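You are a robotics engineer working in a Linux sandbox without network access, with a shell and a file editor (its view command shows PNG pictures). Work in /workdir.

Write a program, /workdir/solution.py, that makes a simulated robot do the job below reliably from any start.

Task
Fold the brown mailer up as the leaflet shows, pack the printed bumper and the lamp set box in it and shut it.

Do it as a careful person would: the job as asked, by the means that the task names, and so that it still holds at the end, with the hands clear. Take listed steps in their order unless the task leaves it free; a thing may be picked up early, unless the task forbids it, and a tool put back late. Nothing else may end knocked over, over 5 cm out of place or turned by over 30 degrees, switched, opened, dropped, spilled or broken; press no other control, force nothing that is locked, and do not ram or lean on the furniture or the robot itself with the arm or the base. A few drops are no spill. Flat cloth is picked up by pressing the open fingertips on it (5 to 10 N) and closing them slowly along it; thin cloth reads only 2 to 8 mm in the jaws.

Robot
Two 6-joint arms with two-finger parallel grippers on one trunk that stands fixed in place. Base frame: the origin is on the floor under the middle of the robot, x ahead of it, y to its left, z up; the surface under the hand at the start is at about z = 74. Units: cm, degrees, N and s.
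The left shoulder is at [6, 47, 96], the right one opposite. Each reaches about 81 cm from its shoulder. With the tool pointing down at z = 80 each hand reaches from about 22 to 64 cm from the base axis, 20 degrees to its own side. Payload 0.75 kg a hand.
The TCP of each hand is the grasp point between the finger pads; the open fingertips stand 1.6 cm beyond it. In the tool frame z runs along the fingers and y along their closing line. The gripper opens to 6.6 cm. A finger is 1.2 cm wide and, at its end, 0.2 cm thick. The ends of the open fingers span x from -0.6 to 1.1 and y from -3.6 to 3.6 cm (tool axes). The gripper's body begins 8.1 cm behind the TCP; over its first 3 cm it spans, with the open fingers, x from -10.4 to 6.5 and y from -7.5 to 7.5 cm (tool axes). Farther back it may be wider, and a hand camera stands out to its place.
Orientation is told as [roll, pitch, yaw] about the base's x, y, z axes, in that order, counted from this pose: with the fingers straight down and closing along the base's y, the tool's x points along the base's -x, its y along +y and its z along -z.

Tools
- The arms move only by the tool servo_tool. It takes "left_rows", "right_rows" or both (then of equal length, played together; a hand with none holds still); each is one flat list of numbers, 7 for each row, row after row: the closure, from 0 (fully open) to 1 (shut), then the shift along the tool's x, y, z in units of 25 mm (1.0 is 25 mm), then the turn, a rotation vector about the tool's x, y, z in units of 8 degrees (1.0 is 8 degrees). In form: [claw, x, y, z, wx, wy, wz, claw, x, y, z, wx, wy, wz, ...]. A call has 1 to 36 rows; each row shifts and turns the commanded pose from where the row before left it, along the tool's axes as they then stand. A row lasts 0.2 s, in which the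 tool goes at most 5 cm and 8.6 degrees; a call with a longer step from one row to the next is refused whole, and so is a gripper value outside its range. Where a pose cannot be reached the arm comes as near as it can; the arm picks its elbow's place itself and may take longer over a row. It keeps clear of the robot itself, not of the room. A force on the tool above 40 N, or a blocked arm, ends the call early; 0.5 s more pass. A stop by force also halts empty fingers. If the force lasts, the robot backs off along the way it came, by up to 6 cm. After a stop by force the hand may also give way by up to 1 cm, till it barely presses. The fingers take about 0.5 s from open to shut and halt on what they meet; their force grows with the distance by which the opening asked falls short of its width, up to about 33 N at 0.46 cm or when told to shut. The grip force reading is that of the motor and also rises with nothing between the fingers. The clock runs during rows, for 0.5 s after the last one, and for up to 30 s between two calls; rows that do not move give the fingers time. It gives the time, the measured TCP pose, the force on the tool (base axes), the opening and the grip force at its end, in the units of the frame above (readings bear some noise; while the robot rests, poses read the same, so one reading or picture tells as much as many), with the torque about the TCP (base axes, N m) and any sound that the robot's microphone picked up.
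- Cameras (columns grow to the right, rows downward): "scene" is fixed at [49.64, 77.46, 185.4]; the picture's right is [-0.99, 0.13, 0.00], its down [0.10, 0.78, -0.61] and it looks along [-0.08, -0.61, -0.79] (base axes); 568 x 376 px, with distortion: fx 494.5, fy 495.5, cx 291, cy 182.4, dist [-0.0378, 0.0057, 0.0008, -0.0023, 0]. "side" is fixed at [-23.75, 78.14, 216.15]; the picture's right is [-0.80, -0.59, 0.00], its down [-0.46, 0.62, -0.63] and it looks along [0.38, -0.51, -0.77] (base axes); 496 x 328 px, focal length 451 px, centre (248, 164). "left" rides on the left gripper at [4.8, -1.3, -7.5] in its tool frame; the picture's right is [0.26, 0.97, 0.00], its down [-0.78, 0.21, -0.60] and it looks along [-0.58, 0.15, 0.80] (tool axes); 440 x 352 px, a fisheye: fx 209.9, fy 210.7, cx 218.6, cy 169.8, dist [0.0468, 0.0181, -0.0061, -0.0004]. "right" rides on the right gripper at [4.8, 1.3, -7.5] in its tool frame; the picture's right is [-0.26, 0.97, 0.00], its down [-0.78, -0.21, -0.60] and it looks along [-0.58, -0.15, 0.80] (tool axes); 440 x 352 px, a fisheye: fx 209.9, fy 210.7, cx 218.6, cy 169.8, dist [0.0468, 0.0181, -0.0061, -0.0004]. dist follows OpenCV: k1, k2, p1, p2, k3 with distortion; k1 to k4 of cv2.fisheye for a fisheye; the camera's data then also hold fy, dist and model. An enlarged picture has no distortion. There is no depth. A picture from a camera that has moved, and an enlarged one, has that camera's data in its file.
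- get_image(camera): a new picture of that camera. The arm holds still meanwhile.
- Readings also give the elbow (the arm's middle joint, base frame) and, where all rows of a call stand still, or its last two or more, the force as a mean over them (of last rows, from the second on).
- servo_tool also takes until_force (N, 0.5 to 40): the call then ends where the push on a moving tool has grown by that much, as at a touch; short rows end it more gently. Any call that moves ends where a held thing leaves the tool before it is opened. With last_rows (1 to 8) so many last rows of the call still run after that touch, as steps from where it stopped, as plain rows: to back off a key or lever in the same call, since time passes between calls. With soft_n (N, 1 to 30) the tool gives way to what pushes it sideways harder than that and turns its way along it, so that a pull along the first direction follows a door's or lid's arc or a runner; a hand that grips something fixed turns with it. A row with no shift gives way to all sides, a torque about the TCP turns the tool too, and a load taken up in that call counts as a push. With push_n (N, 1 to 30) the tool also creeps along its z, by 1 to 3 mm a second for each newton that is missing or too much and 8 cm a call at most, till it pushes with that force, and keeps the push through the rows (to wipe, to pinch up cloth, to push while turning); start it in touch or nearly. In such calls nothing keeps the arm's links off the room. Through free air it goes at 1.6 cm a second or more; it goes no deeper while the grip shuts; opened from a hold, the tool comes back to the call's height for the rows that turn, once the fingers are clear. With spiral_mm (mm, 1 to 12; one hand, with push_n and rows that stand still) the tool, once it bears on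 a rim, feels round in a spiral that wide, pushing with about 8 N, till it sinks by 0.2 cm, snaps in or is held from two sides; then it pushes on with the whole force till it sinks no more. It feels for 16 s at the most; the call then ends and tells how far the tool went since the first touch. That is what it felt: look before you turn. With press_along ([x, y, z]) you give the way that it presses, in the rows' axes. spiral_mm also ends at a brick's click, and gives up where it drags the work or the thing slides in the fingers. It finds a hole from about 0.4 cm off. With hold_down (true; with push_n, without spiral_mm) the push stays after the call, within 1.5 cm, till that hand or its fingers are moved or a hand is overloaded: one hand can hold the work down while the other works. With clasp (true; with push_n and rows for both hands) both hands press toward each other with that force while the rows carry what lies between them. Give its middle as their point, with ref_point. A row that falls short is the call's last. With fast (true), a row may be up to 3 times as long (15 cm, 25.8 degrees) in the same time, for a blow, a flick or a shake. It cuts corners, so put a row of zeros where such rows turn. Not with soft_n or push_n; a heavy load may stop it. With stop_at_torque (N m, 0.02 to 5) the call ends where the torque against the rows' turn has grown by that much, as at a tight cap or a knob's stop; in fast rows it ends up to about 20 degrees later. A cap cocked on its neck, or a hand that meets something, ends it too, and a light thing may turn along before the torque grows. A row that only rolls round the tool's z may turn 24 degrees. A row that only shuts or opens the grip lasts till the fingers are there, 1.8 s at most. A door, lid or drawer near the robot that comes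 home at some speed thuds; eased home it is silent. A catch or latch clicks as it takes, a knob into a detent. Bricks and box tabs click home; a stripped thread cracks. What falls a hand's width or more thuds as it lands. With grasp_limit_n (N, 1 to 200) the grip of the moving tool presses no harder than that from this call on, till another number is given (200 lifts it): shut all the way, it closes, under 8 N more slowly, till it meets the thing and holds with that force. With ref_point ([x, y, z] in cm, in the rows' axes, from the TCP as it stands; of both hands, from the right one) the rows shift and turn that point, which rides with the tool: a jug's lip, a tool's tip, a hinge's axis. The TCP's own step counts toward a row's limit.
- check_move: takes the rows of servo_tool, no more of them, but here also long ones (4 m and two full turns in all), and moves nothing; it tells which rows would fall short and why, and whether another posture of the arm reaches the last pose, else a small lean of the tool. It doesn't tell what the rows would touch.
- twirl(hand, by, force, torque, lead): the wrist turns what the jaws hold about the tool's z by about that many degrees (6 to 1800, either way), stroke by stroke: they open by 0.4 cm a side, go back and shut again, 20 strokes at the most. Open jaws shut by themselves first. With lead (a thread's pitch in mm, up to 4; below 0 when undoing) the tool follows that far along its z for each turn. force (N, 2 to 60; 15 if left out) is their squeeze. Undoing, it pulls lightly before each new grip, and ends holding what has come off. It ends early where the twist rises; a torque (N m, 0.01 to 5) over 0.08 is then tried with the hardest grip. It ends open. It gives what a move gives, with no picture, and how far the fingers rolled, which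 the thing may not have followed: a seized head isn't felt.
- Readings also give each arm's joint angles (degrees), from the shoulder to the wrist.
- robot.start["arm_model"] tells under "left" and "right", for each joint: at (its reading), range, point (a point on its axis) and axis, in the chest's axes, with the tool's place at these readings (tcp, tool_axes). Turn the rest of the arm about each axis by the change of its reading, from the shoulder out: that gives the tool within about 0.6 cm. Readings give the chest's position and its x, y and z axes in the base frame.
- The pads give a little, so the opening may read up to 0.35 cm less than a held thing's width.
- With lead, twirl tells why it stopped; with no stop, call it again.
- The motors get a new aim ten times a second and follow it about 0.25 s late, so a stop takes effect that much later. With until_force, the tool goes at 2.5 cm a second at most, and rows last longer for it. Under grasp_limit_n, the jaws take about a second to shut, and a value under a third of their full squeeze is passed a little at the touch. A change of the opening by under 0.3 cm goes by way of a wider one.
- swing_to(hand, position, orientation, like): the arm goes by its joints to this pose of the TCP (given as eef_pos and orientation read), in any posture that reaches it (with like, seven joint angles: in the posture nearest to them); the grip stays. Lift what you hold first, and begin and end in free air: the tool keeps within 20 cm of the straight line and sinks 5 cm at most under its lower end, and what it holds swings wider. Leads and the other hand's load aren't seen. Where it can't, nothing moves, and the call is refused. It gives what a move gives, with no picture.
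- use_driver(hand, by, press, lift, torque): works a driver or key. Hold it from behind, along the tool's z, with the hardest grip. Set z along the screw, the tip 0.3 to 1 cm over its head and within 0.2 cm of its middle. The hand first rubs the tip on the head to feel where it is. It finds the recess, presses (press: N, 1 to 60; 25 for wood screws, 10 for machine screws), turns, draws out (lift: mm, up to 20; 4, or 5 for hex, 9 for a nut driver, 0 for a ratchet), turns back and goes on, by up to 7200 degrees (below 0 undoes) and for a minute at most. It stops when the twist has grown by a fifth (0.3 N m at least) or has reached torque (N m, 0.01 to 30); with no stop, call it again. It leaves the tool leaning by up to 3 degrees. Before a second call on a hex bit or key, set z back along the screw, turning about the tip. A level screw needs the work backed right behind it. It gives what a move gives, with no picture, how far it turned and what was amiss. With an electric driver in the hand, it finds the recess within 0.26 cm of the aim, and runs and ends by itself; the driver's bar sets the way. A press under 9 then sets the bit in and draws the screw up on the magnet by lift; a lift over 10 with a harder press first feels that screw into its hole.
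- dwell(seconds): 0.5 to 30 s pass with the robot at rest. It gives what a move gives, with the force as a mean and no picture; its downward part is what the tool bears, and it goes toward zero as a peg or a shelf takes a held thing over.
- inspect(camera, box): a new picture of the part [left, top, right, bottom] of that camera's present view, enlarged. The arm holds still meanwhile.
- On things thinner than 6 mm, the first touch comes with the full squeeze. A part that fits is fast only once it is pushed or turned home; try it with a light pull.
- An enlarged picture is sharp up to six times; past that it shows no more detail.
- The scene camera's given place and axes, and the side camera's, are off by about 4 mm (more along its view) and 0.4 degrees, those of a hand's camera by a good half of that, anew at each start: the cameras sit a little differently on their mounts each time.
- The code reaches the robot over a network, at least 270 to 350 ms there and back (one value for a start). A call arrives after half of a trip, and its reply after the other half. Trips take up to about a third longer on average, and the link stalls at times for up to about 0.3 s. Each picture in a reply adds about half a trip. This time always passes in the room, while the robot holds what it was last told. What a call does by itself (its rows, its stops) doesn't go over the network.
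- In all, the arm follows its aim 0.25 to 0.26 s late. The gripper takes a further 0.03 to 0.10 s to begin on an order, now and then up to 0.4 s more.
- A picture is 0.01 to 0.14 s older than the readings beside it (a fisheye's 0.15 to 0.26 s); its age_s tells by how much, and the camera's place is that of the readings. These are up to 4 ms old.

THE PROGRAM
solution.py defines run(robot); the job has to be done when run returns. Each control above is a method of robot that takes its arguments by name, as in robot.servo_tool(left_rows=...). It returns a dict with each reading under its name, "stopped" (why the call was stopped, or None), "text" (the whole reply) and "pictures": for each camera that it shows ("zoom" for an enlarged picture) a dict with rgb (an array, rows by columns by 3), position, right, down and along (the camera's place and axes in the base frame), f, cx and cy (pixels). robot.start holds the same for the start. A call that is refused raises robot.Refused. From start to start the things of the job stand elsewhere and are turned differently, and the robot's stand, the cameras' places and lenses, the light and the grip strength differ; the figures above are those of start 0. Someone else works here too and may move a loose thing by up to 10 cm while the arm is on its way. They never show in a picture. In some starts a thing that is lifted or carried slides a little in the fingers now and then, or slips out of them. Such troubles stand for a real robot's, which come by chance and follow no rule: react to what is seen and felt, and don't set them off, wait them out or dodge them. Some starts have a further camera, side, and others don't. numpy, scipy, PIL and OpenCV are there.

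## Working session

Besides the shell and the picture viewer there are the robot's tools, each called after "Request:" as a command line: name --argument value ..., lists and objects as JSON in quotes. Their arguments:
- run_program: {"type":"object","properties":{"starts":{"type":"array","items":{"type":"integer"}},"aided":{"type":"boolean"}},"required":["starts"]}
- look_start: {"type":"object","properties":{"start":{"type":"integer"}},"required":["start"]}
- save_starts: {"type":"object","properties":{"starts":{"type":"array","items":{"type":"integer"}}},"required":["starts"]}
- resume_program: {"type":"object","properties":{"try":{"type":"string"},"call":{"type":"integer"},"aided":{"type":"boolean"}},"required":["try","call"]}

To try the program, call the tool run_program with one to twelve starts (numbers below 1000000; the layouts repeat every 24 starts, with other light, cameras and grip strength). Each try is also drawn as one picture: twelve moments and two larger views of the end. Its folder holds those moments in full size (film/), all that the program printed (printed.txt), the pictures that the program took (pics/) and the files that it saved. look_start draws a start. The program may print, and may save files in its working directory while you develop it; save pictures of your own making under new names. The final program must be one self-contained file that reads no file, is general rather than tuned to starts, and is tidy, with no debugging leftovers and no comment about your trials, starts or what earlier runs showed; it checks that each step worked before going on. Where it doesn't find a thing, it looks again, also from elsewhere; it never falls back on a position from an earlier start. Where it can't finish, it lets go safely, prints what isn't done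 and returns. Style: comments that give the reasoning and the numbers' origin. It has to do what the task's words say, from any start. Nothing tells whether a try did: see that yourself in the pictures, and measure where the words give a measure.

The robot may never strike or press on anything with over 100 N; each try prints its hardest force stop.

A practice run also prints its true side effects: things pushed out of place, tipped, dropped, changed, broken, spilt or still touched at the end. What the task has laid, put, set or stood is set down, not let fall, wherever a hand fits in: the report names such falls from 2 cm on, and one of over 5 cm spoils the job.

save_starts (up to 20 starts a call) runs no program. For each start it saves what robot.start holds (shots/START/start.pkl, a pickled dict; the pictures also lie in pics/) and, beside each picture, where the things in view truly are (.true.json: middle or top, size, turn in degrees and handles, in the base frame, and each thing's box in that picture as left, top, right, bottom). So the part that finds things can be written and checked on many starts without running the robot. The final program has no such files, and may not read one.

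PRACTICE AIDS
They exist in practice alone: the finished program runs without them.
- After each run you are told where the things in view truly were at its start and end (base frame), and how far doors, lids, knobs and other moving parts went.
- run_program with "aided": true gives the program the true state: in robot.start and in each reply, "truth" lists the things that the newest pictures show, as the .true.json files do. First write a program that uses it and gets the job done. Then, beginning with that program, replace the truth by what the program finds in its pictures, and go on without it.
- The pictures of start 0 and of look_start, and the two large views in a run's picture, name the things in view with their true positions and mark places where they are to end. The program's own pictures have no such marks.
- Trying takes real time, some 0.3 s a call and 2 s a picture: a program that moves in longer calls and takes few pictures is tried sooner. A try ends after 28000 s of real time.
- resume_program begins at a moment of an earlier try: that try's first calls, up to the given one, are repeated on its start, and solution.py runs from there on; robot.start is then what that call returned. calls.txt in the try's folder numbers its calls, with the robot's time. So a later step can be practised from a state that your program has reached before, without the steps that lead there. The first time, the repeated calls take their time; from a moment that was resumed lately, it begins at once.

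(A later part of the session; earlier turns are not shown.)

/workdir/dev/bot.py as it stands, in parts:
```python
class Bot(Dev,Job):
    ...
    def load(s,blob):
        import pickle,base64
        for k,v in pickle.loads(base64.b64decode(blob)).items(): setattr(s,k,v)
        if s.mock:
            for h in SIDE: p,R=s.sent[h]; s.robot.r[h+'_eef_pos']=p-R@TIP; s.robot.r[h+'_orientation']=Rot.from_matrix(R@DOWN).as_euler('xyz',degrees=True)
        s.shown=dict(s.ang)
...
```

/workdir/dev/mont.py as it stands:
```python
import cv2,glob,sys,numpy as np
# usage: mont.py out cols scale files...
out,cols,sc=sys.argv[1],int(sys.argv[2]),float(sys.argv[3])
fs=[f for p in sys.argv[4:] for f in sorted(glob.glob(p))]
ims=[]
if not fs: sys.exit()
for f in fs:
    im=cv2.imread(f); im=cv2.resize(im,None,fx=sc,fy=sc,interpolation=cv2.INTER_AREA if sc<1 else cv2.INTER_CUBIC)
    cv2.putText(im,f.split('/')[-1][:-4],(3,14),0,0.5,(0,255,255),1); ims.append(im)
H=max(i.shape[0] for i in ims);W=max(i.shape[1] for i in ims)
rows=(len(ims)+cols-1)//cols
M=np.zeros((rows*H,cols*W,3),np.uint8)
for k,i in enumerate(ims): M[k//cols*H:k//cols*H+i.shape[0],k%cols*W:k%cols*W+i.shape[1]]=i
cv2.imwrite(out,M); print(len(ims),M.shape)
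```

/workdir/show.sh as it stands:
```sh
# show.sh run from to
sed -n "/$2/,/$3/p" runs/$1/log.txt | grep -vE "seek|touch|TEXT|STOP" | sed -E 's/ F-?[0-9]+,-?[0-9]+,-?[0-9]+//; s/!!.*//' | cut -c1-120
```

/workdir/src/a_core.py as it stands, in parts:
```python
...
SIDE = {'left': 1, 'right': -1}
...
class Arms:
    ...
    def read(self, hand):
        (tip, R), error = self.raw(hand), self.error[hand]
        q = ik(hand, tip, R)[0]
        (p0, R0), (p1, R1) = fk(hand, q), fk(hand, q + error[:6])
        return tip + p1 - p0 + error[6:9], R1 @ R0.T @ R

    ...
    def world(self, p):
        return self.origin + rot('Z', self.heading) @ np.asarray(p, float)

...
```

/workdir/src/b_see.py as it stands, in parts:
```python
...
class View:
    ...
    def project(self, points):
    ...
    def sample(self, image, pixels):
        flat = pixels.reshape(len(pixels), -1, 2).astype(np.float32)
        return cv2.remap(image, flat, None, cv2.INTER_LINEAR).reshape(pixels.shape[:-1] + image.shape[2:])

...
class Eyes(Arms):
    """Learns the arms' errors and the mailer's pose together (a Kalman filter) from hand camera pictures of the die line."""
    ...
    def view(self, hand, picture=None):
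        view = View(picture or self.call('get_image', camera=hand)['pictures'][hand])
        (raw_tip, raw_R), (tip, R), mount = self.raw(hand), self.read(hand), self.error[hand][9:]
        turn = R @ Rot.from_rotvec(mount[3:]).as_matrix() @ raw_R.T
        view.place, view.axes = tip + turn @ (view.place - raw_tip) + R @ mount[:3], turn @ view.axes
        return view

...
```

View /tmp/m.png

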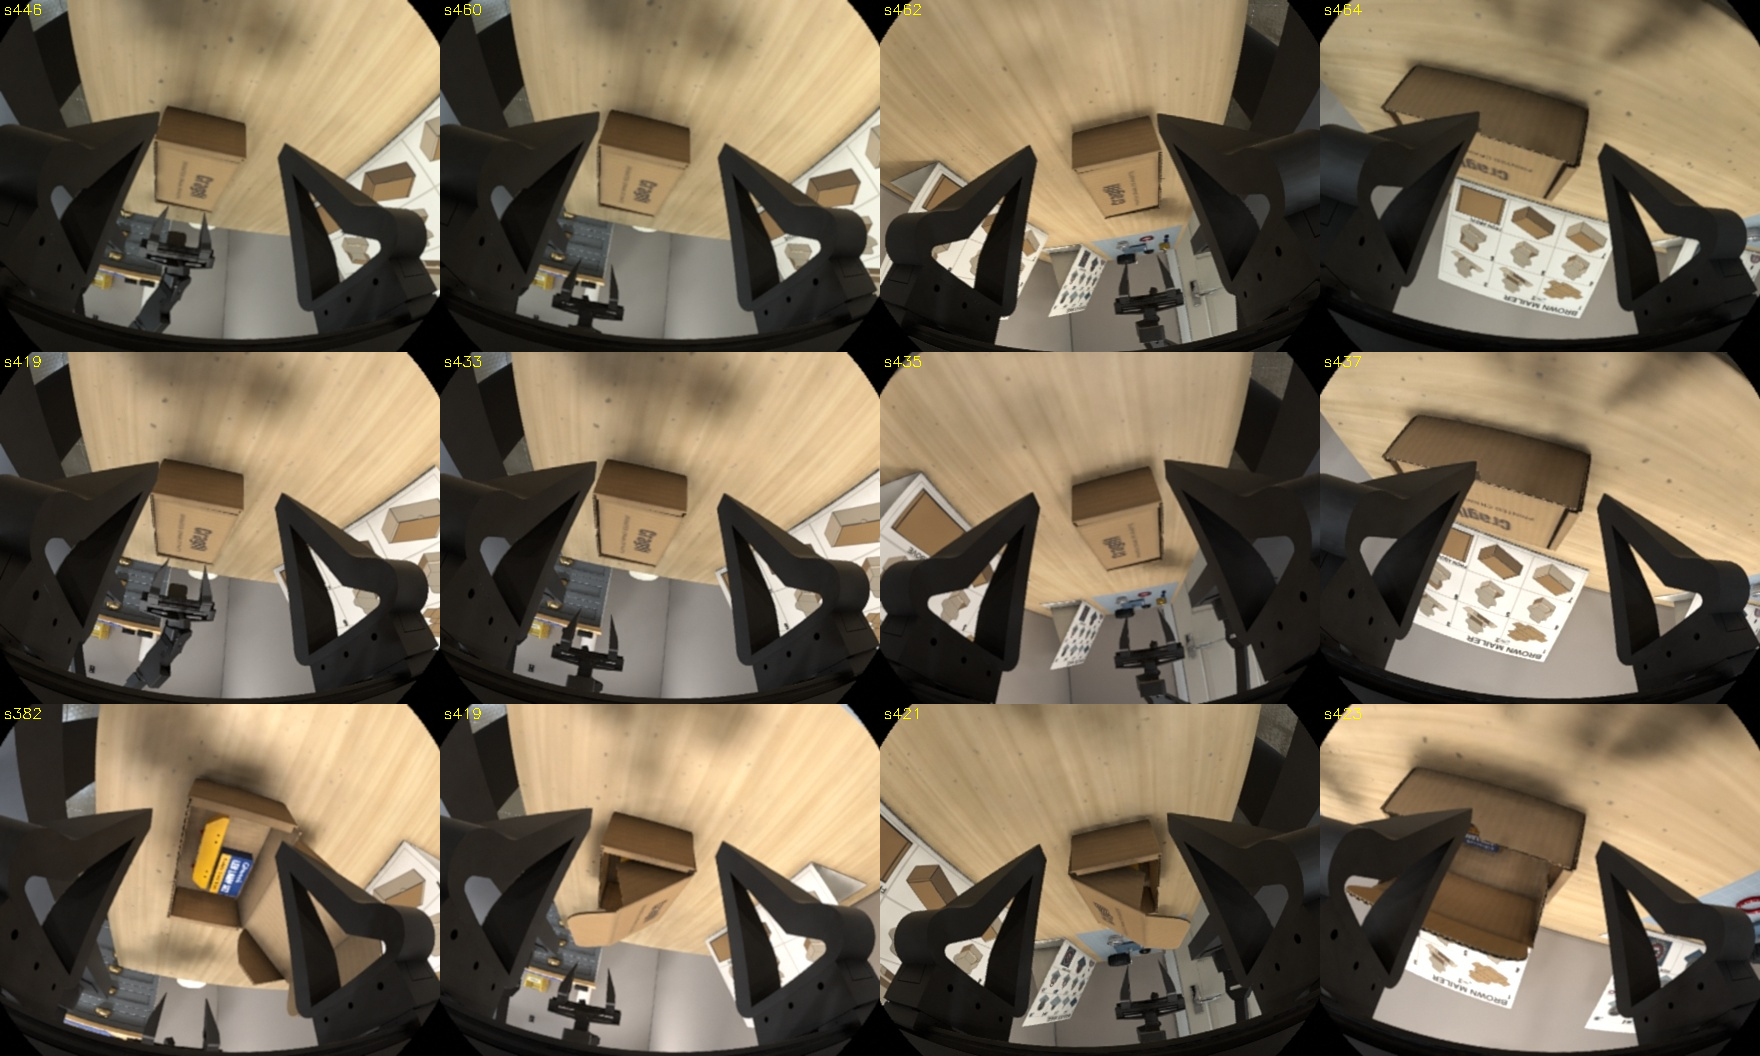

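```bash
cd /workdir && cat > dev/t_shut.py <<'E'
import glob,pickle,sys
exec(open('src/a_core.py').read()); exec(open('src/b_see.py').read())
for f in sorted(glob.glob('runs/06[67]_start*/look4??.pkl')):
    h,pic,reply,d,true=pickle.load(open(f,'rb'))
    class R: start=dict(reply,pictures={})
    e=Eyes(R); e.__dict__.update(d); v=e.view(h,pic); s=SIDE[h]
    if abs(e.goal[h][6]+90)>5: continue
    light=lambda pts:v.sample(v.light,v.project(np.array([e.world(p) for p in pts])))
    top=light([(x,y*s,6.1) for x in np.linspace(-3.5,3.5,15) for y in np.linspace(5,7.2,5)])
    side=light([(x,8.95*s,z) for x in np.linspace(-3.5,3.5,15) for z in np.linspace(1.5,4.5,5)])
    print(f[5:],h[0],round(d['ang']['lid']),np.round(np.exp(np.percentile(top,[5,15,50])-np.median(side)),2))
E
python3 dev/t_shut.py; python3 - <<'E'
import pickle,glob,json
import numpy as np
z=[];c=[]
for n in range(40):
    s=pickle.load(open(f'/workdir/shots/{n}/start.pkl','rb')); c.append(s['chest position'])
    for f in glob.glob(f'/workdir/shots/{n}/**/*scene.true.json',recursive=True):
        d=json.load(open(f)); d=d['things'] if isinstance(d,dict) else d
        z+=[t['centre'][2] for t in d if t['name']=='brown mailer']
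print(min(z),max(z),np.min(c,0),np.max(c,0))
E
```

```text
066_start15/look472.pkl l 58 [0.44 0.53 0.82]
066_start15/look474.pkl r 58 [0.41 0.46 0.59]
066_start3/look428.pkl l 57 [0.46 0.84 0.96]
066_start3/look430.pkl r 57 [0.39 0.42 0.6 ]
066_start78/look428.pkl l 58 [0.52 0.58 0.9 ]
066_start78/look430.pkl r 58 [0.38 0.43 0.61]
066_start9/look419.pkl l 58 [0.51 0.56 0.74]
066_start9/look421.pkl r 58 [0.36 0.39 0.58]
067_start10/look446.pkl l 91 [2.   2.11 2.21]
067_start10/look460.pkl l 92 [1.96 2.14 2.22]
067_start10/look462.pkl r 92 [1.83 1.88 1.95]
067_start12/look414.pkl l 91 [1.99 2.14 2.25]
067_start12/look428.pkl l 92 [1.97 2.14 2.25]
067_start12/look430.pkl r 92 [1.88 1.92 2.01]
067_start14/look402.pkl l 91 [2.11 2.22 2.32]
067_start14/look416.pkl l 94 [2.1  2.25 2.35]
067_start14/look418.pkl r 94 [1.95 1.97 2.03]
067_start20/look441.pkl l 91 [2.18 2.31 2.35]
067_start20/look455.pkl l 91 [2.13 2.27 2.31]
067_start20/look457.pkl r 91 [1.88 1.96 2.1 ]
067_start21/look419.pkl l 91 [1.93 2.13 2.21]
067_start21/look433.pkl l 94 [2.09 2.17 2.24]
067_start21/look435.pkl r 94 [1.94 2.01 2.1 ]
067_start23/look449.pkl l 91 [2.1  2.2  2.27]
067_start23/look463.pkl l 92 [2.05 2.17 2.26]
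067_start23/look465.pkl r 92 [1.95 2.04 2.11]
74.1 74.1 [-2.000e-02 -2.000e-02  9.598e+01] [3.000e-02 2.000e-02 9.602e+01]
```

```bash
cd /workdir && for p in "11 14" "20 13" "23 414" "11 86" "23 111"; do set -- $p; echo "== $1"; grep -B4 -A4 "STOP $2 " runs/067_start$1/log.txt | cut -c1-170; done; grep -h -E "found|lifted" runs/06[67]_start*/log.txt | cut -c1-110 | head -90
```

```text
== 11
9 found printed bumper [27.3 25.7] 128 ([27.7, 26.2, 74.8], 129.0)
11 spot printed r14 0.84 (array([ 0. , -0.4]), 1)
12 touch |l -20.2,19.4,-0.1 e-0.3,0.0,-0.2 F4,-1,7 w5.40 |box 0.1,0.8 -0
13 touch |l -20.2,19.5,-0.2 e-0.3,0.1,0.1 F-5,-0,25 w5.39 |box 0.1,0.8 -0
   STOP 14 stopped in row 1 (left hand): the force on the tool passed its limit at 48 N (the readings are from after the stop); the commanded pose is now the measured one
   TEXT 14 stops so far: 1, the hardest at 48 N
14 touch |l -20.2,19.5,-0.2 e0.0,0.0,0.0 F-3,-0,6 w5.38 |box 0.1,0.8 -0
15 grip |l -19.9,19.3,0.3 e-0.0,-0.1,0.1 F5,-1,-4 w2.31 |box 0.1,0.8 -0
16 up |l -19.9,19.3,4.5 e0.0,-0.1,-0.0 F-3,1,-12 w2.31 |box 0.1,0.8 -0
== 20
9 spot printed r55 0.79 (array([0. , 0.2]), -1)
9 found printed bumper [24.5 24.8] 152 ([24.5, 24.6, 74.8], -27.0)
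11 spot printed r14 0.87 (array([ 0.4, -0.1]), 1)
12 touch |l 4.5,25.1,0.3 e0.1,0.3,0.2 F-1,6,32 w5.26 |box 0.1,-0.4 0
   STOP 13 stopped in row 1 (left hand): the force on the tool passed its limit at 47 N (the readings are from after the stop); the commanded pose is now the measured one
   TEXT 13 stops so far: 1, the hardest at 47 N
13 touch |l 4.6,25.2,0.3 e0.0,0.0,0.0 F2,2,3 w5.46 |box 0.1,-0.4 0
14 grip |l 4.3,24.9,0.8 e-0.2,0.0,0.1 F4,-9,-1 w2.29 |box 0.1,-0.4 0
15 up |l 4.1,24.8,4.7 e-0.3,-0.0,0.2 F-1,2,-9 w2.29 |box 0.1,-0.4 0
== 23
409 spot printed r14 0.86 (array([-0.2,  0.1]), 0)
411 spot printed r14 0.86 (array([-0.2,  0.1]), 0)
412 touch |l -8.4,37.5,-0.2 e-0.2,-0.1,-0.3 F5,-1,6 w5.36 |box 0.0,-0.3 -1
413 touch |l -8.4,37.5,-0.2 e-0.1,-0.1,0.1 F-4,2,29 w5.31 |box 0.0,-0.3 -1
   STOP 414 stopped in row 1 (left hand): the force on the tool passed its limit at 48 N (the readings are from after the stop); the commanded pose is now the measured on
   TEXT 414 stops so far: 2, the hardest at 48 N
414 touch |l -8.5,37.4,-0.2 e0.0,0.0,0.0 F-4,-2,6 w5.51 |box 0.0,-0.3 -1
415 grip |l -8.0,37.7,0.3 e0.3,0.1,0.1 F7,-4,-3 w2.28 |box 0.0,-0.3 -1
416 up |l -8.1,37.6,4.5 e0.2,-0.0,0.0 F-2,1,-11 w2.28 |box 0.0,-0.3 -1
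== 11
   clock 127.3
83 look l ok q0.82 n108 m-0.1,-0.3,-0.1 r-0.3,-0.1,0.0 |box 0.1,0.5 0.6
84 touch |l -7.6,11.4,0.4 e-0.1,0.3,0.2 F2,-2,23 w6.61 |box 0.2,0.5 -0
85 touch |l -7.6,11.4,0.4 e-0.1,0.3,0.5 F-5,6,29 w6.61 |box 0.2,0.6 -0
   STOP 86 stopped in row 5 (left hand): the force on the tool passed its limit at 40 N (the readings are from after the stop); the commanded pose is now the measured one
   TEXT 86 stops so far: 2, the hardest at 48 N
86 seek |l -7.6,10.6,0.3 e0.0,0.0,0.0 F-2,0,-0 w6.60 |box 0.2,0.6 -0
   edge dy None
87 pinch |l -7.4,9.0,2.2 e0.1,0.2,-0.0 F7,-15,-7 w0.00 |box 0.5,-0.2 2
== 23
108 look r ok q0.79 n90 m-0.2,0.3,0.0 r-0.3,-0.3,-0.0 |box 0.1,-0.3 -0.3
   STATE F83 Lfe5 Rbe1 Rfe-1 Rw1 (array([36.5,  2.2, 74.2]), 2.0, 0)
109 dpress |l 1.8,8.4,0.2 e-0.3,0.3,0.2 F-10,12,24 w0.00 |r 1.5,-12.0,0.2 e-0.2,-0.1,0.2 F-7,-9,18 w0.01 |box 0.1,-0.3 -0
110 dpress |l 1.8,8.4,0.2 e-0.3,0.3,0.5 F-11,16,27 w0.00 |r 1.5,-12.0,0.2 e-0.2,-0.1,0.5 F-9,-12,22 w0.01 |box 0.1,-0.3 -0
   STOP 111 stopped in row 2 (left hand): the force on the tool passed its limit at 40 N (the readings are from after the stop); the commanded pose is now the measured on
   TEXT 111 stops so far: 1, the hardest at 40 N
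111 dragged |l 2.1,7.9,0.2 e0.0,0.0,0.0 F10,-13,0 w0.00 |r 1.6,-12.1,0.7 e0.0,0.0,0.0 F-12,-12,3 w0.01 |box 0.3,-0.5 -1
114 look l ok q0.74 n71 m0.1,-0.2,-0.0 r0.3,0.2,0.4 |box 0.2,-0.2 -0.4
114 look r ok q0.80 n80 m0.0,-0.1,-0.2 r0.4,0.1,0.2 |box 0.2,-0.2 -0.4
10 found printed bumper [39.6 19. ] 130 ([38.8, 18.7, 74.8], -49.0)
18 lifted printed bumper ((0, 0), np.float64(0.11724415615347539)) 2.29
23 found printed bumper [51.9 22.6] 90 ([51.9, 22.7, 74.9], -89.0)
24 found lamp set box [ 39.9 -41.6] 140 ([40.6, -42.3, 74.9], -35.0)
19 found printed bumper [51.9 31. ] 152 ([50.9, 31.4, 74.8], 151.0)
28 found lamp set box [ 43.7 -33.5] 160 ([43.5, -33.7, 74.9], 157.0)
398 found lamp set box [ 43.4 -33.3] 160 ([43.5, -33.7, 74.9], 157.0)
405 lifted lamp set box ((0, 0), np.float64(-0.22651025111520084)) 4.02
419 found printed bumper [51.9 32.1] 150 ([50.9, 31.4, 74.8], 151.0)
428 lifted printed bumper ((0, 0), np.float64(-0.0805258980259822)) 2.29
UNFINISHED the mailer was not found
12 found printed bumper [25.5 23.6] 152 ([24.5, 24.6, 74.8], -27.0)
18 lifted printed bumper None 5.43
20 found printed bumper [24.7 24.6] 154 ([24.5, 24.6, 74.8], -27.0)
24 lifted printed bumper None 5.39
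26 found printed bumper [24.7 24.5] 156 ([24.5, 24.6, 74.8], -27.0)
30 lifted printed bumper None 5.38
32 found printed bumper [24.6 24.6] 156 ([24.5, 24.6, 74.8], -27.0)
36 lifted printed bumper None 5.4
19 found printed bumper [33.7 31.9] 168 ([32.6, 30.7, 74.8], 170.0)
24 found lamp set box [ 46.9 -27.4] 16 ([45.3, -28.2, 74.9], 13.0)
357 found lamp set box [ 46.  -27.2] 10 ([45.3, -28.2, 74.9], 13.0)
363 lifted lamp set box ((0, 0), np.float64(0.01802123880736417)) 4.02
377 found printed bumper [32.8 31.1] 170 ([32.6, 30.7, 74.8], 170.0)
384 lifted printed bumper ((0, 0), np.float64(-0.09227111434515223)) 2.28
12 found printed bumper [51.2 26.1] 0 ([51.5, 25.8, 74.8], -1.0)
13 found lamp set box [ 46.3 -27.8] 18 ([46.0, -27.3, 74.9], -160.0)
19 found printed bumper [34.1 37.2] 142 ([34.1, 37.5, 74.8], 142.0)
20 found lamp set box [ 34.5 -26.4] 102 ([33.5, -26.6, 74.9], -78.0)
27 lifted lamp set box ((0, 0), np.float64(-0.3218423830813606)) 4.02
34 found lamp set box [ 52.2 -24.4] 88 ([51.6, -23.1, 74.9], -92.0)
352 found lamp set box [ 51.7 -22.5] 90 ([51.6, -23.1, 74.9], -92.0)
361 lifted lamp set box ((0, 0), np.float64(-0.08442382139709537)) 4.12
375 found printed bumper [34.6 37.2] 142 ([34.1, 37.5, 74.8], 142.0)
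384 lifted printed bumper ((0, 0), np.float64(-0.1400314006007619)) 2.27
12 found printed bumper [48.5 27.2] 28 ([49.3, 27.1, 74.8], 28.0)
20 lifted printed bumper ((0, 0), np.float64(0.06405529084896955)) 2.26
25 found printed bumper [51.9 23.2] 88 ([51.3, 22.3, 74.9], -91.0)
26 found lamp set box [ 39.4 -42.4] 0 ([38.9, -43.6, 74.9], 179.0)
350 found lamp set box [ 39.  -43.3] -2 ([38.9, -43.6, 74.9], 179.0)
357 lifted lamp set box ((0, 0), np.float64(-0.07920067529882147)) 3.99
369 found printed bumper [51.4 22.2] 88 ([51.3, 22.3, 74.9], -91.0)
375 lifted printed bumper ((0, 0), np.float64(0.032222067274020105)) 2.27
9 found printed bumper [54.3 19.5] 104 ([53.8, 19.4, 74.8], -78.0)
15 lifted printed bumper ((2.8, 0, 0), np.float64(0.26863931158206356)) 2.28
20 found printed bumper [53.3 23.2] 90 ([53.0, 23.4, 74.9], -90.0)
27 found lamp set box [ 35.  -27.8] 16 ([34.3, -28.1, 74.9], -163.0)
377 found lamp set box [ 34.5 -27.7] 16 ([34.3, -28.1, 74.9], -163.0)
384 lifted lamp set box ((0.0, 0, 0), np.float64(-0.021655929376166227)) 4.02
396 found printed bumper [52.7 23.6] 88 ([52.5, 23.5, 74.8], -93.0)
402 lifted printed bumper None 5.39
407 found printed bumper [49.1 14.8] 88 ([48.7, 14.7, 74.9], -93.0)
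413 lifted printed bumper ((2.8, 0, 0), np.float64(0.07817419219702515)) 2.3
9 found printed bumper [27.3 25.7] 128 ([27.7, 26.2, 74.8], 129.0)
16 lifted printed bumper ((2.8, 0, 0), np.float64(-0.162622102523045)) 2.31
21 found printed bumper [53. 23.] 90 ([52.8, 23.7, 74.9], 91.0)
24 found lamp set box [ 44.  -27.4] 66 ([44.2, -27.2, 74.9], -113.0)
30 lifted lamp set box ((0.0, 0, 0), np.float64(0.17642270928018888)) 4.05
37 found lamp set box [ 53.3 -22.5] 86 ([53.3, -22.4, 74.9], -87.0)
11 found printed bumper [41.4 21.7] 6 ([41.5, 21.8, 74.8], 5.0)
19 lifted printed bumper ((2.8, 0, 0), np.float64(-0.6659926064712778)) 2.28
24 found printed bumper [53.1 22.9] 90 ([53.1, 22.8, 74.9], -89.0)
25 found lamp set box [ 31.2 -30.4] 144 ([31.8, -30.3, 74.9], -34.0)
353 found lamp set box [ 30.9 -30.2] 148 ([31.8, -30.3, 74.9], -34.0)
362 lifted lamp set box ((0.0, 0, 0), np.float64(-0.18859985358878362)) 4.02
374 found printed bumper [52.8 22.6] 92 ([53.1, 22.8, 74.9], -89.0)
381 lifted printed bumper ((2.8, 0, 0), np.float64(-0.07119419234257407)) 2.32
9 found printed bumper [41.2 13.5] 170 ([40.7, 13.5, 74.8], 171.0)
15 lifted printed bumper ((2.8, 0, 0), np.float64(0.09429028251327054)) 2.28
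20 found printed bumper [52.7 22.8] 90 ([52.7, 23.0, 74.9], 91.0)
21 found lamp set box [ 54.2 -33.3] 36 ([53.9, -33.5, 74.9], 38.0)
343 found lamp set box [ 53.8 -34. ] 36 ([53.9, -33.5, 74.9], 38.0)
351 lifted lamp set box ((0.0, 0, 0), np.float64(0.163708515213159)) 4.03
363 found printed bumper [52.8 22.8] 92 ([52.7, 23.0, 74.9], 91.0)
369 lifted printed bumper ((2.8, 0, 0), np.float64(0.024101898754707918)) 2.29
11 found printed bumper [43.9 26. ] 50 ([43.9, 26.1, 74.8], 50.0)
20 lifted printed bumper ((2.8, 0, 0), np.float64(-0.30365955039006565)) 2.3
25 found printed bumper [53.1 23.2] 92 ([52.6, 23.4, 74.9], -89.0)
30 found lamp set box [ 50.  -30.7] 12 ([49.0, -30.9, 74.9], -170.0)
9 found printed bumper [43.1 37. ] 116 ([43.4, 37.0, 74.8], 115.0)
12 found lamp set box [ 57.6 -23.8] 146 ([57.8, -23.7, 74.9], -38.0)
9 found printed bumper [24.5 24.8] 152 ([24.5, 24.6, 74.8], -27.0)
15 lifted printed bumper ((-2.8, 0, 0), np.float64(0.3277628396907204)) 2.29
20 found printed bumper [53.1 23.1] 90 ([53.0, 23.6, 74.9], -91.0)
21 found lamp set box [ 26.8 -28.4] 112 ([27.0, -28.6, 74.9], 114.0)
337 found lamp set box [ 27.8 -30.6] 106 ([27.0, -28.6, 74.9], 114.0)
339 lifted lamp set box None 6.56
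346 found lamp set box [ 27.8 -30.6] 106 ([27.0, -28.6, 74.9], 114.0)
350 lifted lamp set box None 6.56
357 found lamp set box [ 27.8 -30.6] 106 ([27.0, -28.6, 74.9], 114.0)
```

```bash
cd /workdir && sed -n '/MARK fold_lid/,/MARK pack_both/p' runs/067_start20/log.txt | sed -E 's/ F-?[0-9]+,-?[0-9]+,-?[0-9]+//g' | cut -c1-170; grep -h -E "found|lifted" runs/067_start{21,23}/log.txt | cut -c1-110;  sed -n '/MARK fold_lid/,/MARK pack_both/p' runs/067_start10/log.txt | sed -E 's/ F-?[0-9]+,-?[0-9]+,-?[0-9]+//g' | cut -c1-170 | tail -32; ls runs/067_start20/s3*.jpg
```

```text
MARK fold_lid 331
   clock 688.2
334 look l ok q1.00 n32 m-0.3,0.2,0.2 r0.2,-0.3,0.8 |box 0.2,-0.2 0.3
334 look r ok q0.99 n32 m-0.3,0.1,-0.0 r-0.1,-0.1,-0.4 |box 0.1,-0.1 -0.0
335 spot lamp se r55 0.28 (array([-5.5, 78. ]), 6)
337 spot lamp se r55 0.68 (array([ 0.8, -2. ]), -8)
337 spot lamp se r55 0.46 (array([-0.1,  0.8]), -4)
337 found lamp set box [ 27.8 -30.6] 106 ([27.0, -28.6, 74.9], 114.0)
339 spot lamp se r14 0.50 (array([-0.4,  0.2]), -8)
339 lifted lamp set box None 6.56
343 look l ok q1.00 n32 m-0.1,0.0,0.1 r0.2,-0.3,0.3 |box 0.1,-0.1 -0.0
343 look r ok q0.99 n32 m-0.1,-0.1,-0.0 r-0.1,-0.0,-0.0 |box 0.1,-0.1 -0.2
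344 spot lamp se r55 0.29 (array([-5.8, 78. ]), -22)
346 spot lamp se r55 0.68 (array([ 0.8, -2. ]), -8)
346 spot lamp se r55 0.46 (array([-0.1,  0.8]), -4)
346 found lamp set box [ 27.8 -30.6] 106 ([27.0, -28.6, 74.9], 114.0)
348 spot lamp se r14 0.50 (array([-0.6,  0.2]), -8)
350 spot lamp se r14 0.47 (array([-0.2,  0.4]), 0)
350 lifted lamp set box None 6.56
354 look l ok q0.99 n32 m-0.0,-0.1,0.0 r0.1,-0.1,0.2 |box 0.1,-0.2 -0.2
354 look r ok q0.99 n32 m0.0,0.1,-0.0 r0.1,-0.0,0.0 |box 0.1,-0.1 -0.2
355 spot lamp se r55 0.27 (array([-5.8, 77.6]), -22)
357 spot lamp se r55 0.68 (array([ 0.8, -2. ]), -8)
357 spot lamp se r55 0.46 (array([-0.1,  0.8]), -4)
357 found lamp set box [ 27.8 -30.6] 106 ([27.0, -28.6, 74.9], 114.0)
359 spot lamp se r14 0.54 (array([-0.6,  0.1]), -8)
361 spot lamp se r14 0.47 (array([-0.2,  0.4]), 0)
361 lifted lamp set box None 6.56
365 look l ok q0.99 n32 m-0.1,0.2,0.2 r0.2,-0.1,0.3 |box 0.1,-0.0 -0.1
365 look r ok q0.99 n32 m-0.2,-0.1,0.0 r-0.1,-0.2,-0.5 |box 0.1,-0.1 -0.3
366 spot lamp se r55 0.30 (array([-5.8, 77.2]), -22)
368 spot lamp se r55 0.68 (array([ 0.9, -2. ]), -6)
368 spot lamp se r55 0.46 (array([-0.1,  0.8]), -4)
368 found lamp set box [ 27.9 -30.6] 108 ([27.0, -28.6, 74.9], 114.0)
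370 spot lamp se r14 0.52 (array([-0.6,  0.2]), -8)
372 spot lamp se r14 0.44 (array([-0.2,  0.4]), 0)
372 lifted lamp set box None 6.56
376 look l ok q0.99 n32 m-0.2,0.0,0.1 r0.2,-0.0,0.4 |box 0.1,-0.0 -0.1
376 look r ok q0.99 n32 m-0.1,-0.1,0.1 r-0.2,-0.1,-0.1 |box 0.0,-0.1 -0.2
377 spot lamp se r55 0.27 (array([-5.6, 77.6]), 2)
379 spot lamp se r55 0.68 (array([ 0.8, -2. ]), -8)
379 spot lamp se r55 0.46 (array([-0.1,  0.8]), -4)
379 found lamp set box [ 27.8 -30.6] 106 ([27.0, -28.6, 74.9], 114.0)
381 spot lamp se r14 0.53 (array([-0.4,  0.2]), -8)
383 spot lamp se r14 0.52 (array([-0.2,  0.4]), 0)
385 spot lamp se r14 0.61 (array([-0.2,  0.3]), 0)
386 touch |r -11.4,-26.6,0.2 e0.2,0.2,0.1 w6.56 |box 0.0,-0.1 -0
387 touch |r -11.5,-26.6,-0.2 e0.1,0.2,0.1 w6.56 |box 0.0,-0.1 -0
388 touch |r -11.4,-26.6,-0.3 e0.1,0.2,0.4 w6.59 |box 0.0,-0.1 -0
389 grip |r -11.5,-26.7,0.4 e0.0,0.2,0.2 w4.02 |box 0.0,-0.1 -0
390 up |r -11.4,-26.4,4.8 e0.1,0.4,0.3 w4.02 |box 0.0,-0.1 -0
390 lifted lamp set box ((0.0, 0, 0), np.float64(-0.25354398812208956)) 4.02
392 lower |r 0.5,-2.2,0.7 e0.3,0.3,0.0 w4.02 |box 0.1,0.0 -0 !! rrail~lid 0.8@7/8
393 open |r 0.5,-2.2,0.7 e0.3,0.3,0.0 w4.83 |box 0.1,0.0 -0
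394 push |r 2.0,-2.4,1.2 e-0.1,0.1,-0.3 w4.66 |box 0.1,0.0 -0
395 out |r -0.8,-2.5,8.9 e-0.1,0.0,-0.3 w4.66 |box 0.1,0.0 -0
398 spot lamp se r9 0.79 (array([-0.,  1.]), -3)
398 packed lamp set box True
   ITEM printed bumper [15.7 24.5  0.9] -92 0
   ITEM lamp set box [ 2.  -3.   1.2] 88 0
401 look l ok q1.00 n28 m-0.3,-0.0,0.2 r0.2,-0.3,0.8 |box 0.1,-0.1 0.0
401 look r ok q1.01 n30 m0.0,-0.0,0.1 r-0.2,-0.1,0.2 |box 0.1,-0.1 0.0
402 spot printed r55 0.79 (array([-0.2, -0.5]), 1)
402 found printed bumper [52.8 23.1] 90 ([53.0, 23.6, 74.9], -91.0)
404 spot printed r14 0.87 (array([-0.2,  0. ]), 1)
405 touch |l 15.7,27.3,0.1 e0.2,0.0,-0.0 w5.38 |box 0.1,-0.1 0
406 touch |l 15.7,27.3,0.1 e0.3,0.0,0.4 w5.32 |box 0.1,-0.1 0
407 grip |l 15.4,27.6,0.4 e-0.1,0.3,-0.2 w2.27 |box 0.1,-0.1 0
408 up |l 15.6,27.5,4.2 e0.2,0.2,-0.3 w2.27 |box 0.1,-0.1 0
408 lifted printed bumper ((2.8, 0, 0), np.float64(0.06689940180656606)) 2.27
410 lower |l -1.8,2.5,1.1 e0.2,-0.5,0.0 w2.27 |box 0.1,-0.1 0
411 open |l -1.7,2.4,1.1 e0.2,-0.6,-0.0 w3.01 |box 0.1,-0.1 0
412 out |l -1.5,2.8,8.9 e0.0,-0.2,-0.1 w3.01 |box 0.1,-0.1 0
415 spot printed r9 0.89 (array([-0.2, -0.5]), 0)
415 packed printed bumper True
   ITEM printed bumper [-1.5 -0.6  1.1] -91 0
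   ITEM lamp set box [ 1.9 -3.1  1.2] 88 0
   STATE B82 F91 Lbe90 Lfe90 Li96 Lo90 Lt83 Lw94 Rbe90 Rfe90 Ri96 Ro90 Rt84 Rw100 lid-29 tuck50 (array([37.9, -1.2, 74.1]), 1.0, 0)
MARK pack_both 415
11 found printed bumper [43.5 48. ] 20 ([42.8, 48.3, 74.8], 20.0)
12 found lamp set box [ 40.  -25.9] 56 ([38.8, -25.7, 74.9], -124.0)
19 lifted lamp set box ((0.0, 0, 0), np.float64(-0.17154858238184545)) 4.12
26 found lamp set box [ 52.8 -23.7] 98 ([51.8, -22.9, 74.9], -86.0)
350 found lamp set box [ 52.3 -22.4] 96 ([51.5, -23.0, 74.9], -86.0)
364 lifted lamp set box ((0.0, 0, 0), np.float64(0.0035903596213415767)) 4.21
378 found printed bumper [43.8 50.4] 22 ([42.8, 48.3, 74.8], 20.0)
386 lifted printed bumper ((2.8, 0, 0), np.float64(0.11508558485557785)) 2.28
9 found printed bumper [30.4 33.9] 122 ([30.8, 33.9, 74.8], -56.0)
12 found lamp set box [ 34.3 -31.7] 20 ([34.0, -32.3, 74.9], 17.0)
386 found lamp set box [ 34.3 -31.7] 20 ([34.0, -32.3, 74.9], 17.0)
393 lifted lamp set box ((0.0, 0, 0), np.float64(-0.09012633250455337)) 4.02
407 found printed bumper [31.  35.7] 120 ([30.8, 33.9, 74.8], -56.0)
416 lifted printed bumper ((2.8, 0, 0), np.float64(-0.20617977331960446)) 2.28
392 spot lamp se r9 0.84 (array([0.4, 0.9]), -2)
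392 packed lamp set box True
   ITEM printed bumper [15.4 24.3  0.8] -94 0
   ITEM lamp set box [ 1.8 -2.6  1.2] -91 0
395 look l ok q0.99 n29 m-0.2,-0.1,0.2 r0.5,-0.5,0.5 |box -0.3,-0.2 -0.5
395 look r ok q0.99 n31 m-0.4,0.0,0.1 r-0.2,-0.6,-0.6 |box -0.4,-0.2 -0.7
396 spot printed r55 0.76 (array([0.2, 0.1]), 1)
396 found printed bumper [52.7 23.6] 88 ([52.5, 23.5, 74.8], -93.0)
398 spot printed r14 0.87 (array([0.2, 0.1]), 1)
399 touch |l 16.2,27.2,0.2 e0.4,0.1,0.1 w5.37 |box -0.4,-0.2 -1
400 touch |l 16.2,27.2,0.0 e0.3,0.1,0.3 w5.37 |box -0.4,-0.2 -1
401 grip |l 15.8,27.4,0.4 e-0.1,0.3,-0.1 w0.01 |box -0.4,-0.2 -1
402 lifted printed bumper None 5.39
406 look l ok q0.97 n29 m-0.3,0.2,0.2 r0.2,-0.3,0.4 |box -0.5,-0.0 -0.6
406 look r ok q1.01 n31 m0.1,-0.0,-0.0 r-0.0,-0.0,0.1 |box -0.5,-0.0 -0.5
407 spot printed r55 0.78 (array([0.4, 0.1]), 1)
407 found printed bumper [49.1 14.8] 88 ([48.7, 14.7, 74.9], -93.0)
409 spot printed r14 0.87 (array([0.4, 0.1]), 1)
410 touch |l 12.2,18.4,0.2 e0.4,-0.1,0.1 w5.42 |box -0.9,-0.7 -3 Lw95 lid-30 !! lbig~tuck 0.9@0/6; lbig~Lw 0.2@4/6
411 touch |l 12.2,18.4,0.1 e0.4,-0.1,0.4 w5.42 |box -0.9,-0.7 -3
412 grip |l 11.9,18.7,0.3 e0.0,0.2,-0.2 w2.30 |box -0.9,-0.7 -3
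413 up |l 12.1,18.6,4.3 e0.3,0.0,-0.2 w2.30 |box -0.9,-0.7 -3
413 lifted printed bumper ((2.8, 0, 0), np.float64(0.07817419219702515)) 2.3
415 lower |l -1.8,2.7,1.1 e0.2,-0.3,0.0 w2.30 |box -0.9,-0.7 -3 !! lrail~lid 0.9@8/9
416 open |l -1.7,2.7,1.1 e0.2,-0.3,0.0 w2.98 |box -1.0,-0.7 -2 !! lrail~lid 0.9@2/3
417 out |l -1.5,3.0,8.8 e0.0,0.0,-0.3 w2.98 |box -1.0,-0.7 -2
420 spot printed r9 0.73 (array([ 0.8, -1. ]), 6)
420 packed printed bumper True
   ITEM printed bumper [-2.2 -0.2  1.1] -91 0
   ITEM lamp set box [ 1.3 -3.2  1.2] -93 0
   STATE B82 F91 Lbe90 Lfe90 Li99 Lo90 Lt80 Lw95 Rbe90 Rfe90 Ri97 Ro90 Rt82 Rw100 lid-30 tuck50 (array([36.9, -2. , 74.1]), -1.0, 0)
MARK pack_both 420
runs/067_start20/s339.jpg
runs/067_start20/s348.jpg
runs/067_start20/s350.jpg
runs/067_start20/s359.jpg
runs/067_start20/s361.jpg
runs/067_start20/s370.jpg
runs/067_start20/s372.jpg
runs/067_start20/s381.jpg
runs/067_start20/s383.jpg
runs/067_start20/s385.jpg
runs/067_start20/s398.jpg
```

```bash
cd /workdir && python3 dev/mont.py /tmp/m.png 3 1.3 runs/067_start20/s339.jpg runs/067_start20/s350.jpg runs/067_start20/s385.jpg runs/067_start10/s398.jpg runs/067_start10/s409.jpg runs/067_start10/s420.jpg; grep -h "spot lamp se r14\|spot lamp se r9" runs/06[67]*/log.txt | awk '{print $5,$6}' | sort | tr '\n' ' '; echo; grep -h "spot printed r14\|spot printed r9" runs/06[67]*/log.txt | awk '{print $4,$5}' | sort | tr '\n' ' '
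```

```text
6 (916, 1716, 3)
r14 0.44 r14 0.47 r14 0.47 r14 0.50 r14 0.50 r14 0.52 r14 0.52 r14 0.53 r14 0.54 r14 0.56 r14 0.57 r14 0.57 r14 0.57 r14 0.61 r14 0.61 r14 0.62 r14 0.63 r14 0.63 r14 0.66 r14 0.67 r14 0.76 r14 0.78 r14 0.90 r14 0.90 r14 0.90 r14 0.91 r14 0.92 r14 0.93 r14 0.94 r9 0.79 r9 0.83 r9 0.83 r9 0.84 r9 0.84 r9 0.84 r9 0.85 r9 0.86 r9 0.87 r9 0.89 
r14 0.81 r14 0.82 r14 0.83 r14 0.83 r14 0.83 r14 0.84 r14 0.84 r14 0.84 r14 0.86 r14 0.86 r14 0.86 r14 0.86 r14 0.86 r14 0.87 r14 0.87 r14 0.87 r14 0.87 r14 0.87 r14 0.87 r14 0.87 r14 0.87 r14 0.88 r14 0.88 r14 0.88 r14 0.88 r14 0.88 r14 0.89 r14 0.89 r14 0.89 r14 0.89 r14 0.89 r14 0.90 r14 0.90 r9 0.68 r9 0.69 r9 0.70 r9 0.71 r9 0.73 r9 0.89 r9 0.89 r9 0.89 r9 0.90 r9 0.91 
```

View /tmp/m.png

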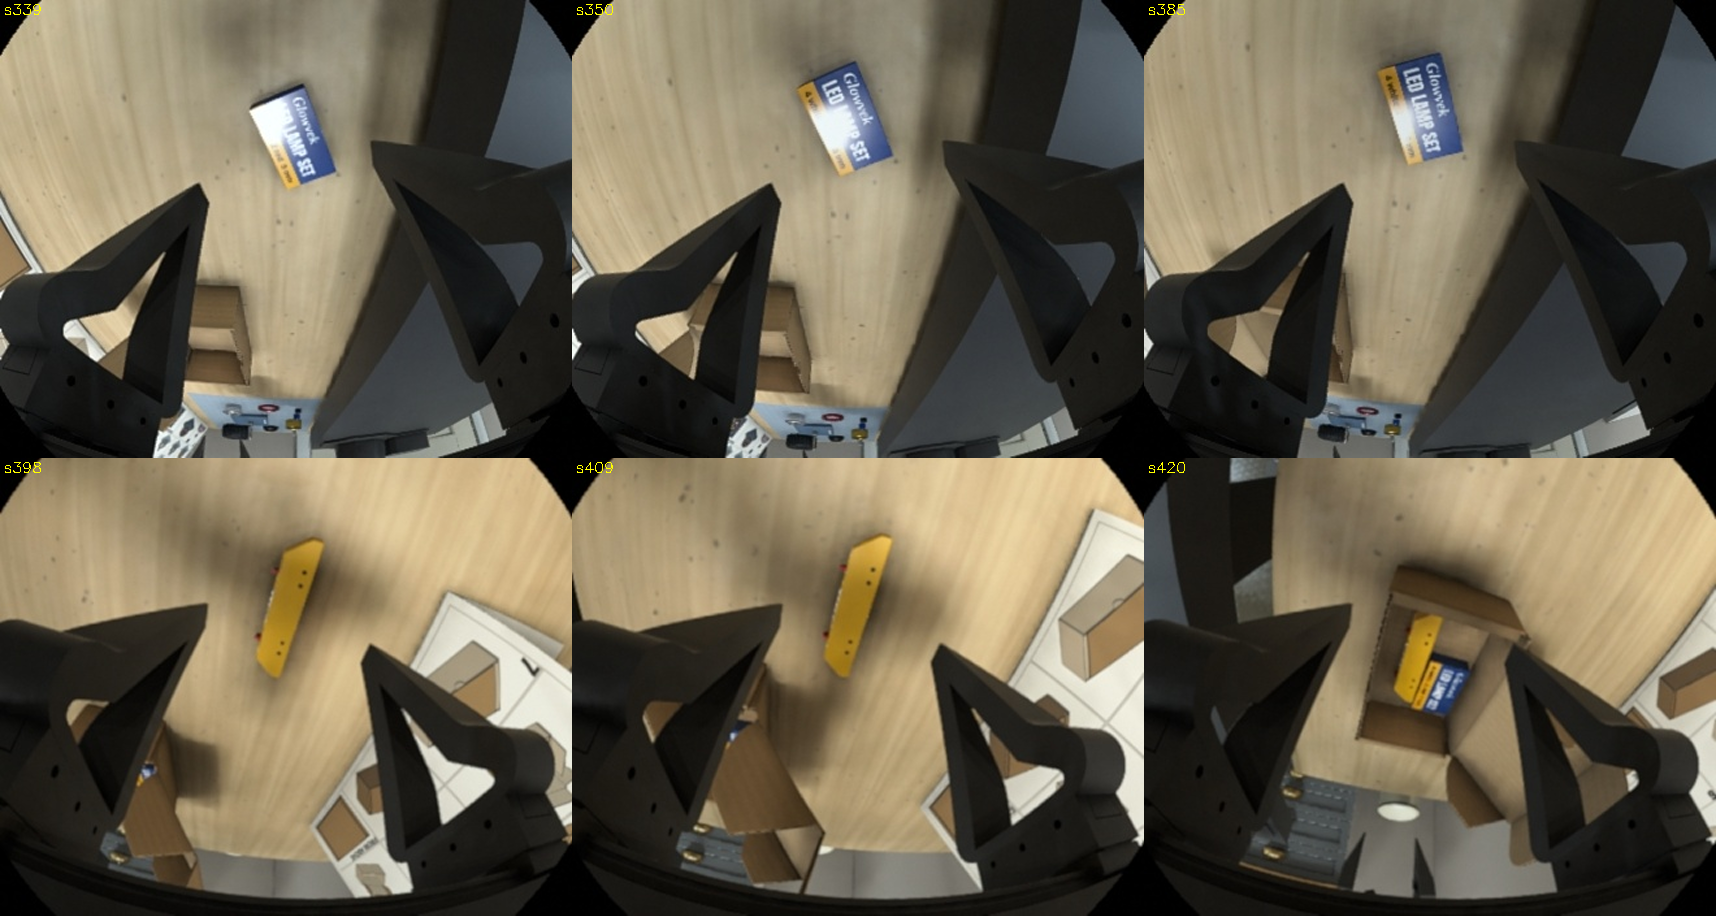

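```bash
cd /workdir && cat dev/t_spot.py; ls runs/067_start20/pics | head -5; ls runs/067_start20/pics | wc -l; ls runs/067_start20/pics | sed -n '100,140p' | tr '\n' ' '; cat runs/067_start20/pics/$(ls runs/067_start20/pics | grep json | tail -1) | head -c 900; sed -n 335,341p runs/067_start20/calls.txt | cut -c1-150; grep -c again runs/067_start*/log.txt; grep -h "missed" runs/067_start*/log.txt | awk '{print $4}' | cut -d, -f3 | sort | uniq -c
```

```text
import pickle,json,glob,time,sys
exec(open('src/a_core.py').read()+open('src/b_see.py').read())
for n in range(0,40):
    st=pickle.load(open(f'shots/{n}/start.pkl','rb'))
    o=f'{n:2d}'
    for it in(BUMPER,LAMP):
      tr=[t for f in glob.glob(f'shots/{n}/pics/*.true.json') for t in json.load(open(f))['things'] if t['name']==it][0]
      for c in('scene','side','left' if it==BUMPER else 'right'):
        t=time.time(); v=View(st['pictures'][c]); sc,p,h=v.spot(it,[40,0],55)
        d=np.linalg.norm(p[:2]-tr['centre'][:2])
        o+=f" |{sc:.2f} "+(f"{d:3.1f} {wrap(2*(h-tr['yaw']))/2:3.0f}" if d<6 else '  WRONG')
      o+=' |'
    print(o)
000_left.json
000_left.png
000_right.json
000_right.png
000_scene.json
210
224_right.png 271_left.json 271_left.png 280_left.json 280_left.png 326_left.json 326_left.png 341_left.json 341_left.png 342_right.json 342_right.png 351_right.json 351_right.png 361_right.json 361_right.png 381_left.json 381_left.png 382_right.json 382_right.png 383_right.json 383_right.png 384_scene.json 384_scene.png 385_side.json 385_side.png 387_right.json 387_right.png 390_left.json 390_left.png 391_right.json 391_right.png 392_right.json 392_right.png 393_scene.json 393_scene.png 394_side.json 394_side.png 396_right.json 396_right.png 398_right.json 398_right.png {"position": [24.44, 73.54, 134.95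], "right": [-0.9893, -0.1461, 0.0], "down": [-0.0824, 0.5578, -0.8259], "along": [0.1206, -0.817, -0.5638], "f": 1259.7, "cx": 316.4, "cy": 143.7, "age_s": 0.076}335 695.3 s get_image
336 696.0 s get_image
337 696.5 s get_image
338 698.8 s servo_tool
339 699.1 s get_image
340 700.5 s servo_tool
341 702.2 s servo_tool
runs/067_start10/log.txt:2
runs/067_start11/log.txt:2
runs/067_start12/log.txt:2
runs/067_start14/log.txt:2
runs/067_start17/log.txt:2
runs/067_start19/log.txt:2
runs/067_start20/log.txt:2
runs/067_start21/log.txt:2
runs/067_start23/log.txt:2
runs/067_start4/log.txt:2
      3 3.7
      4 3.8
      4 3.9
      3 4.0
      2 4.1
      1 4.3
      1 4.4
```

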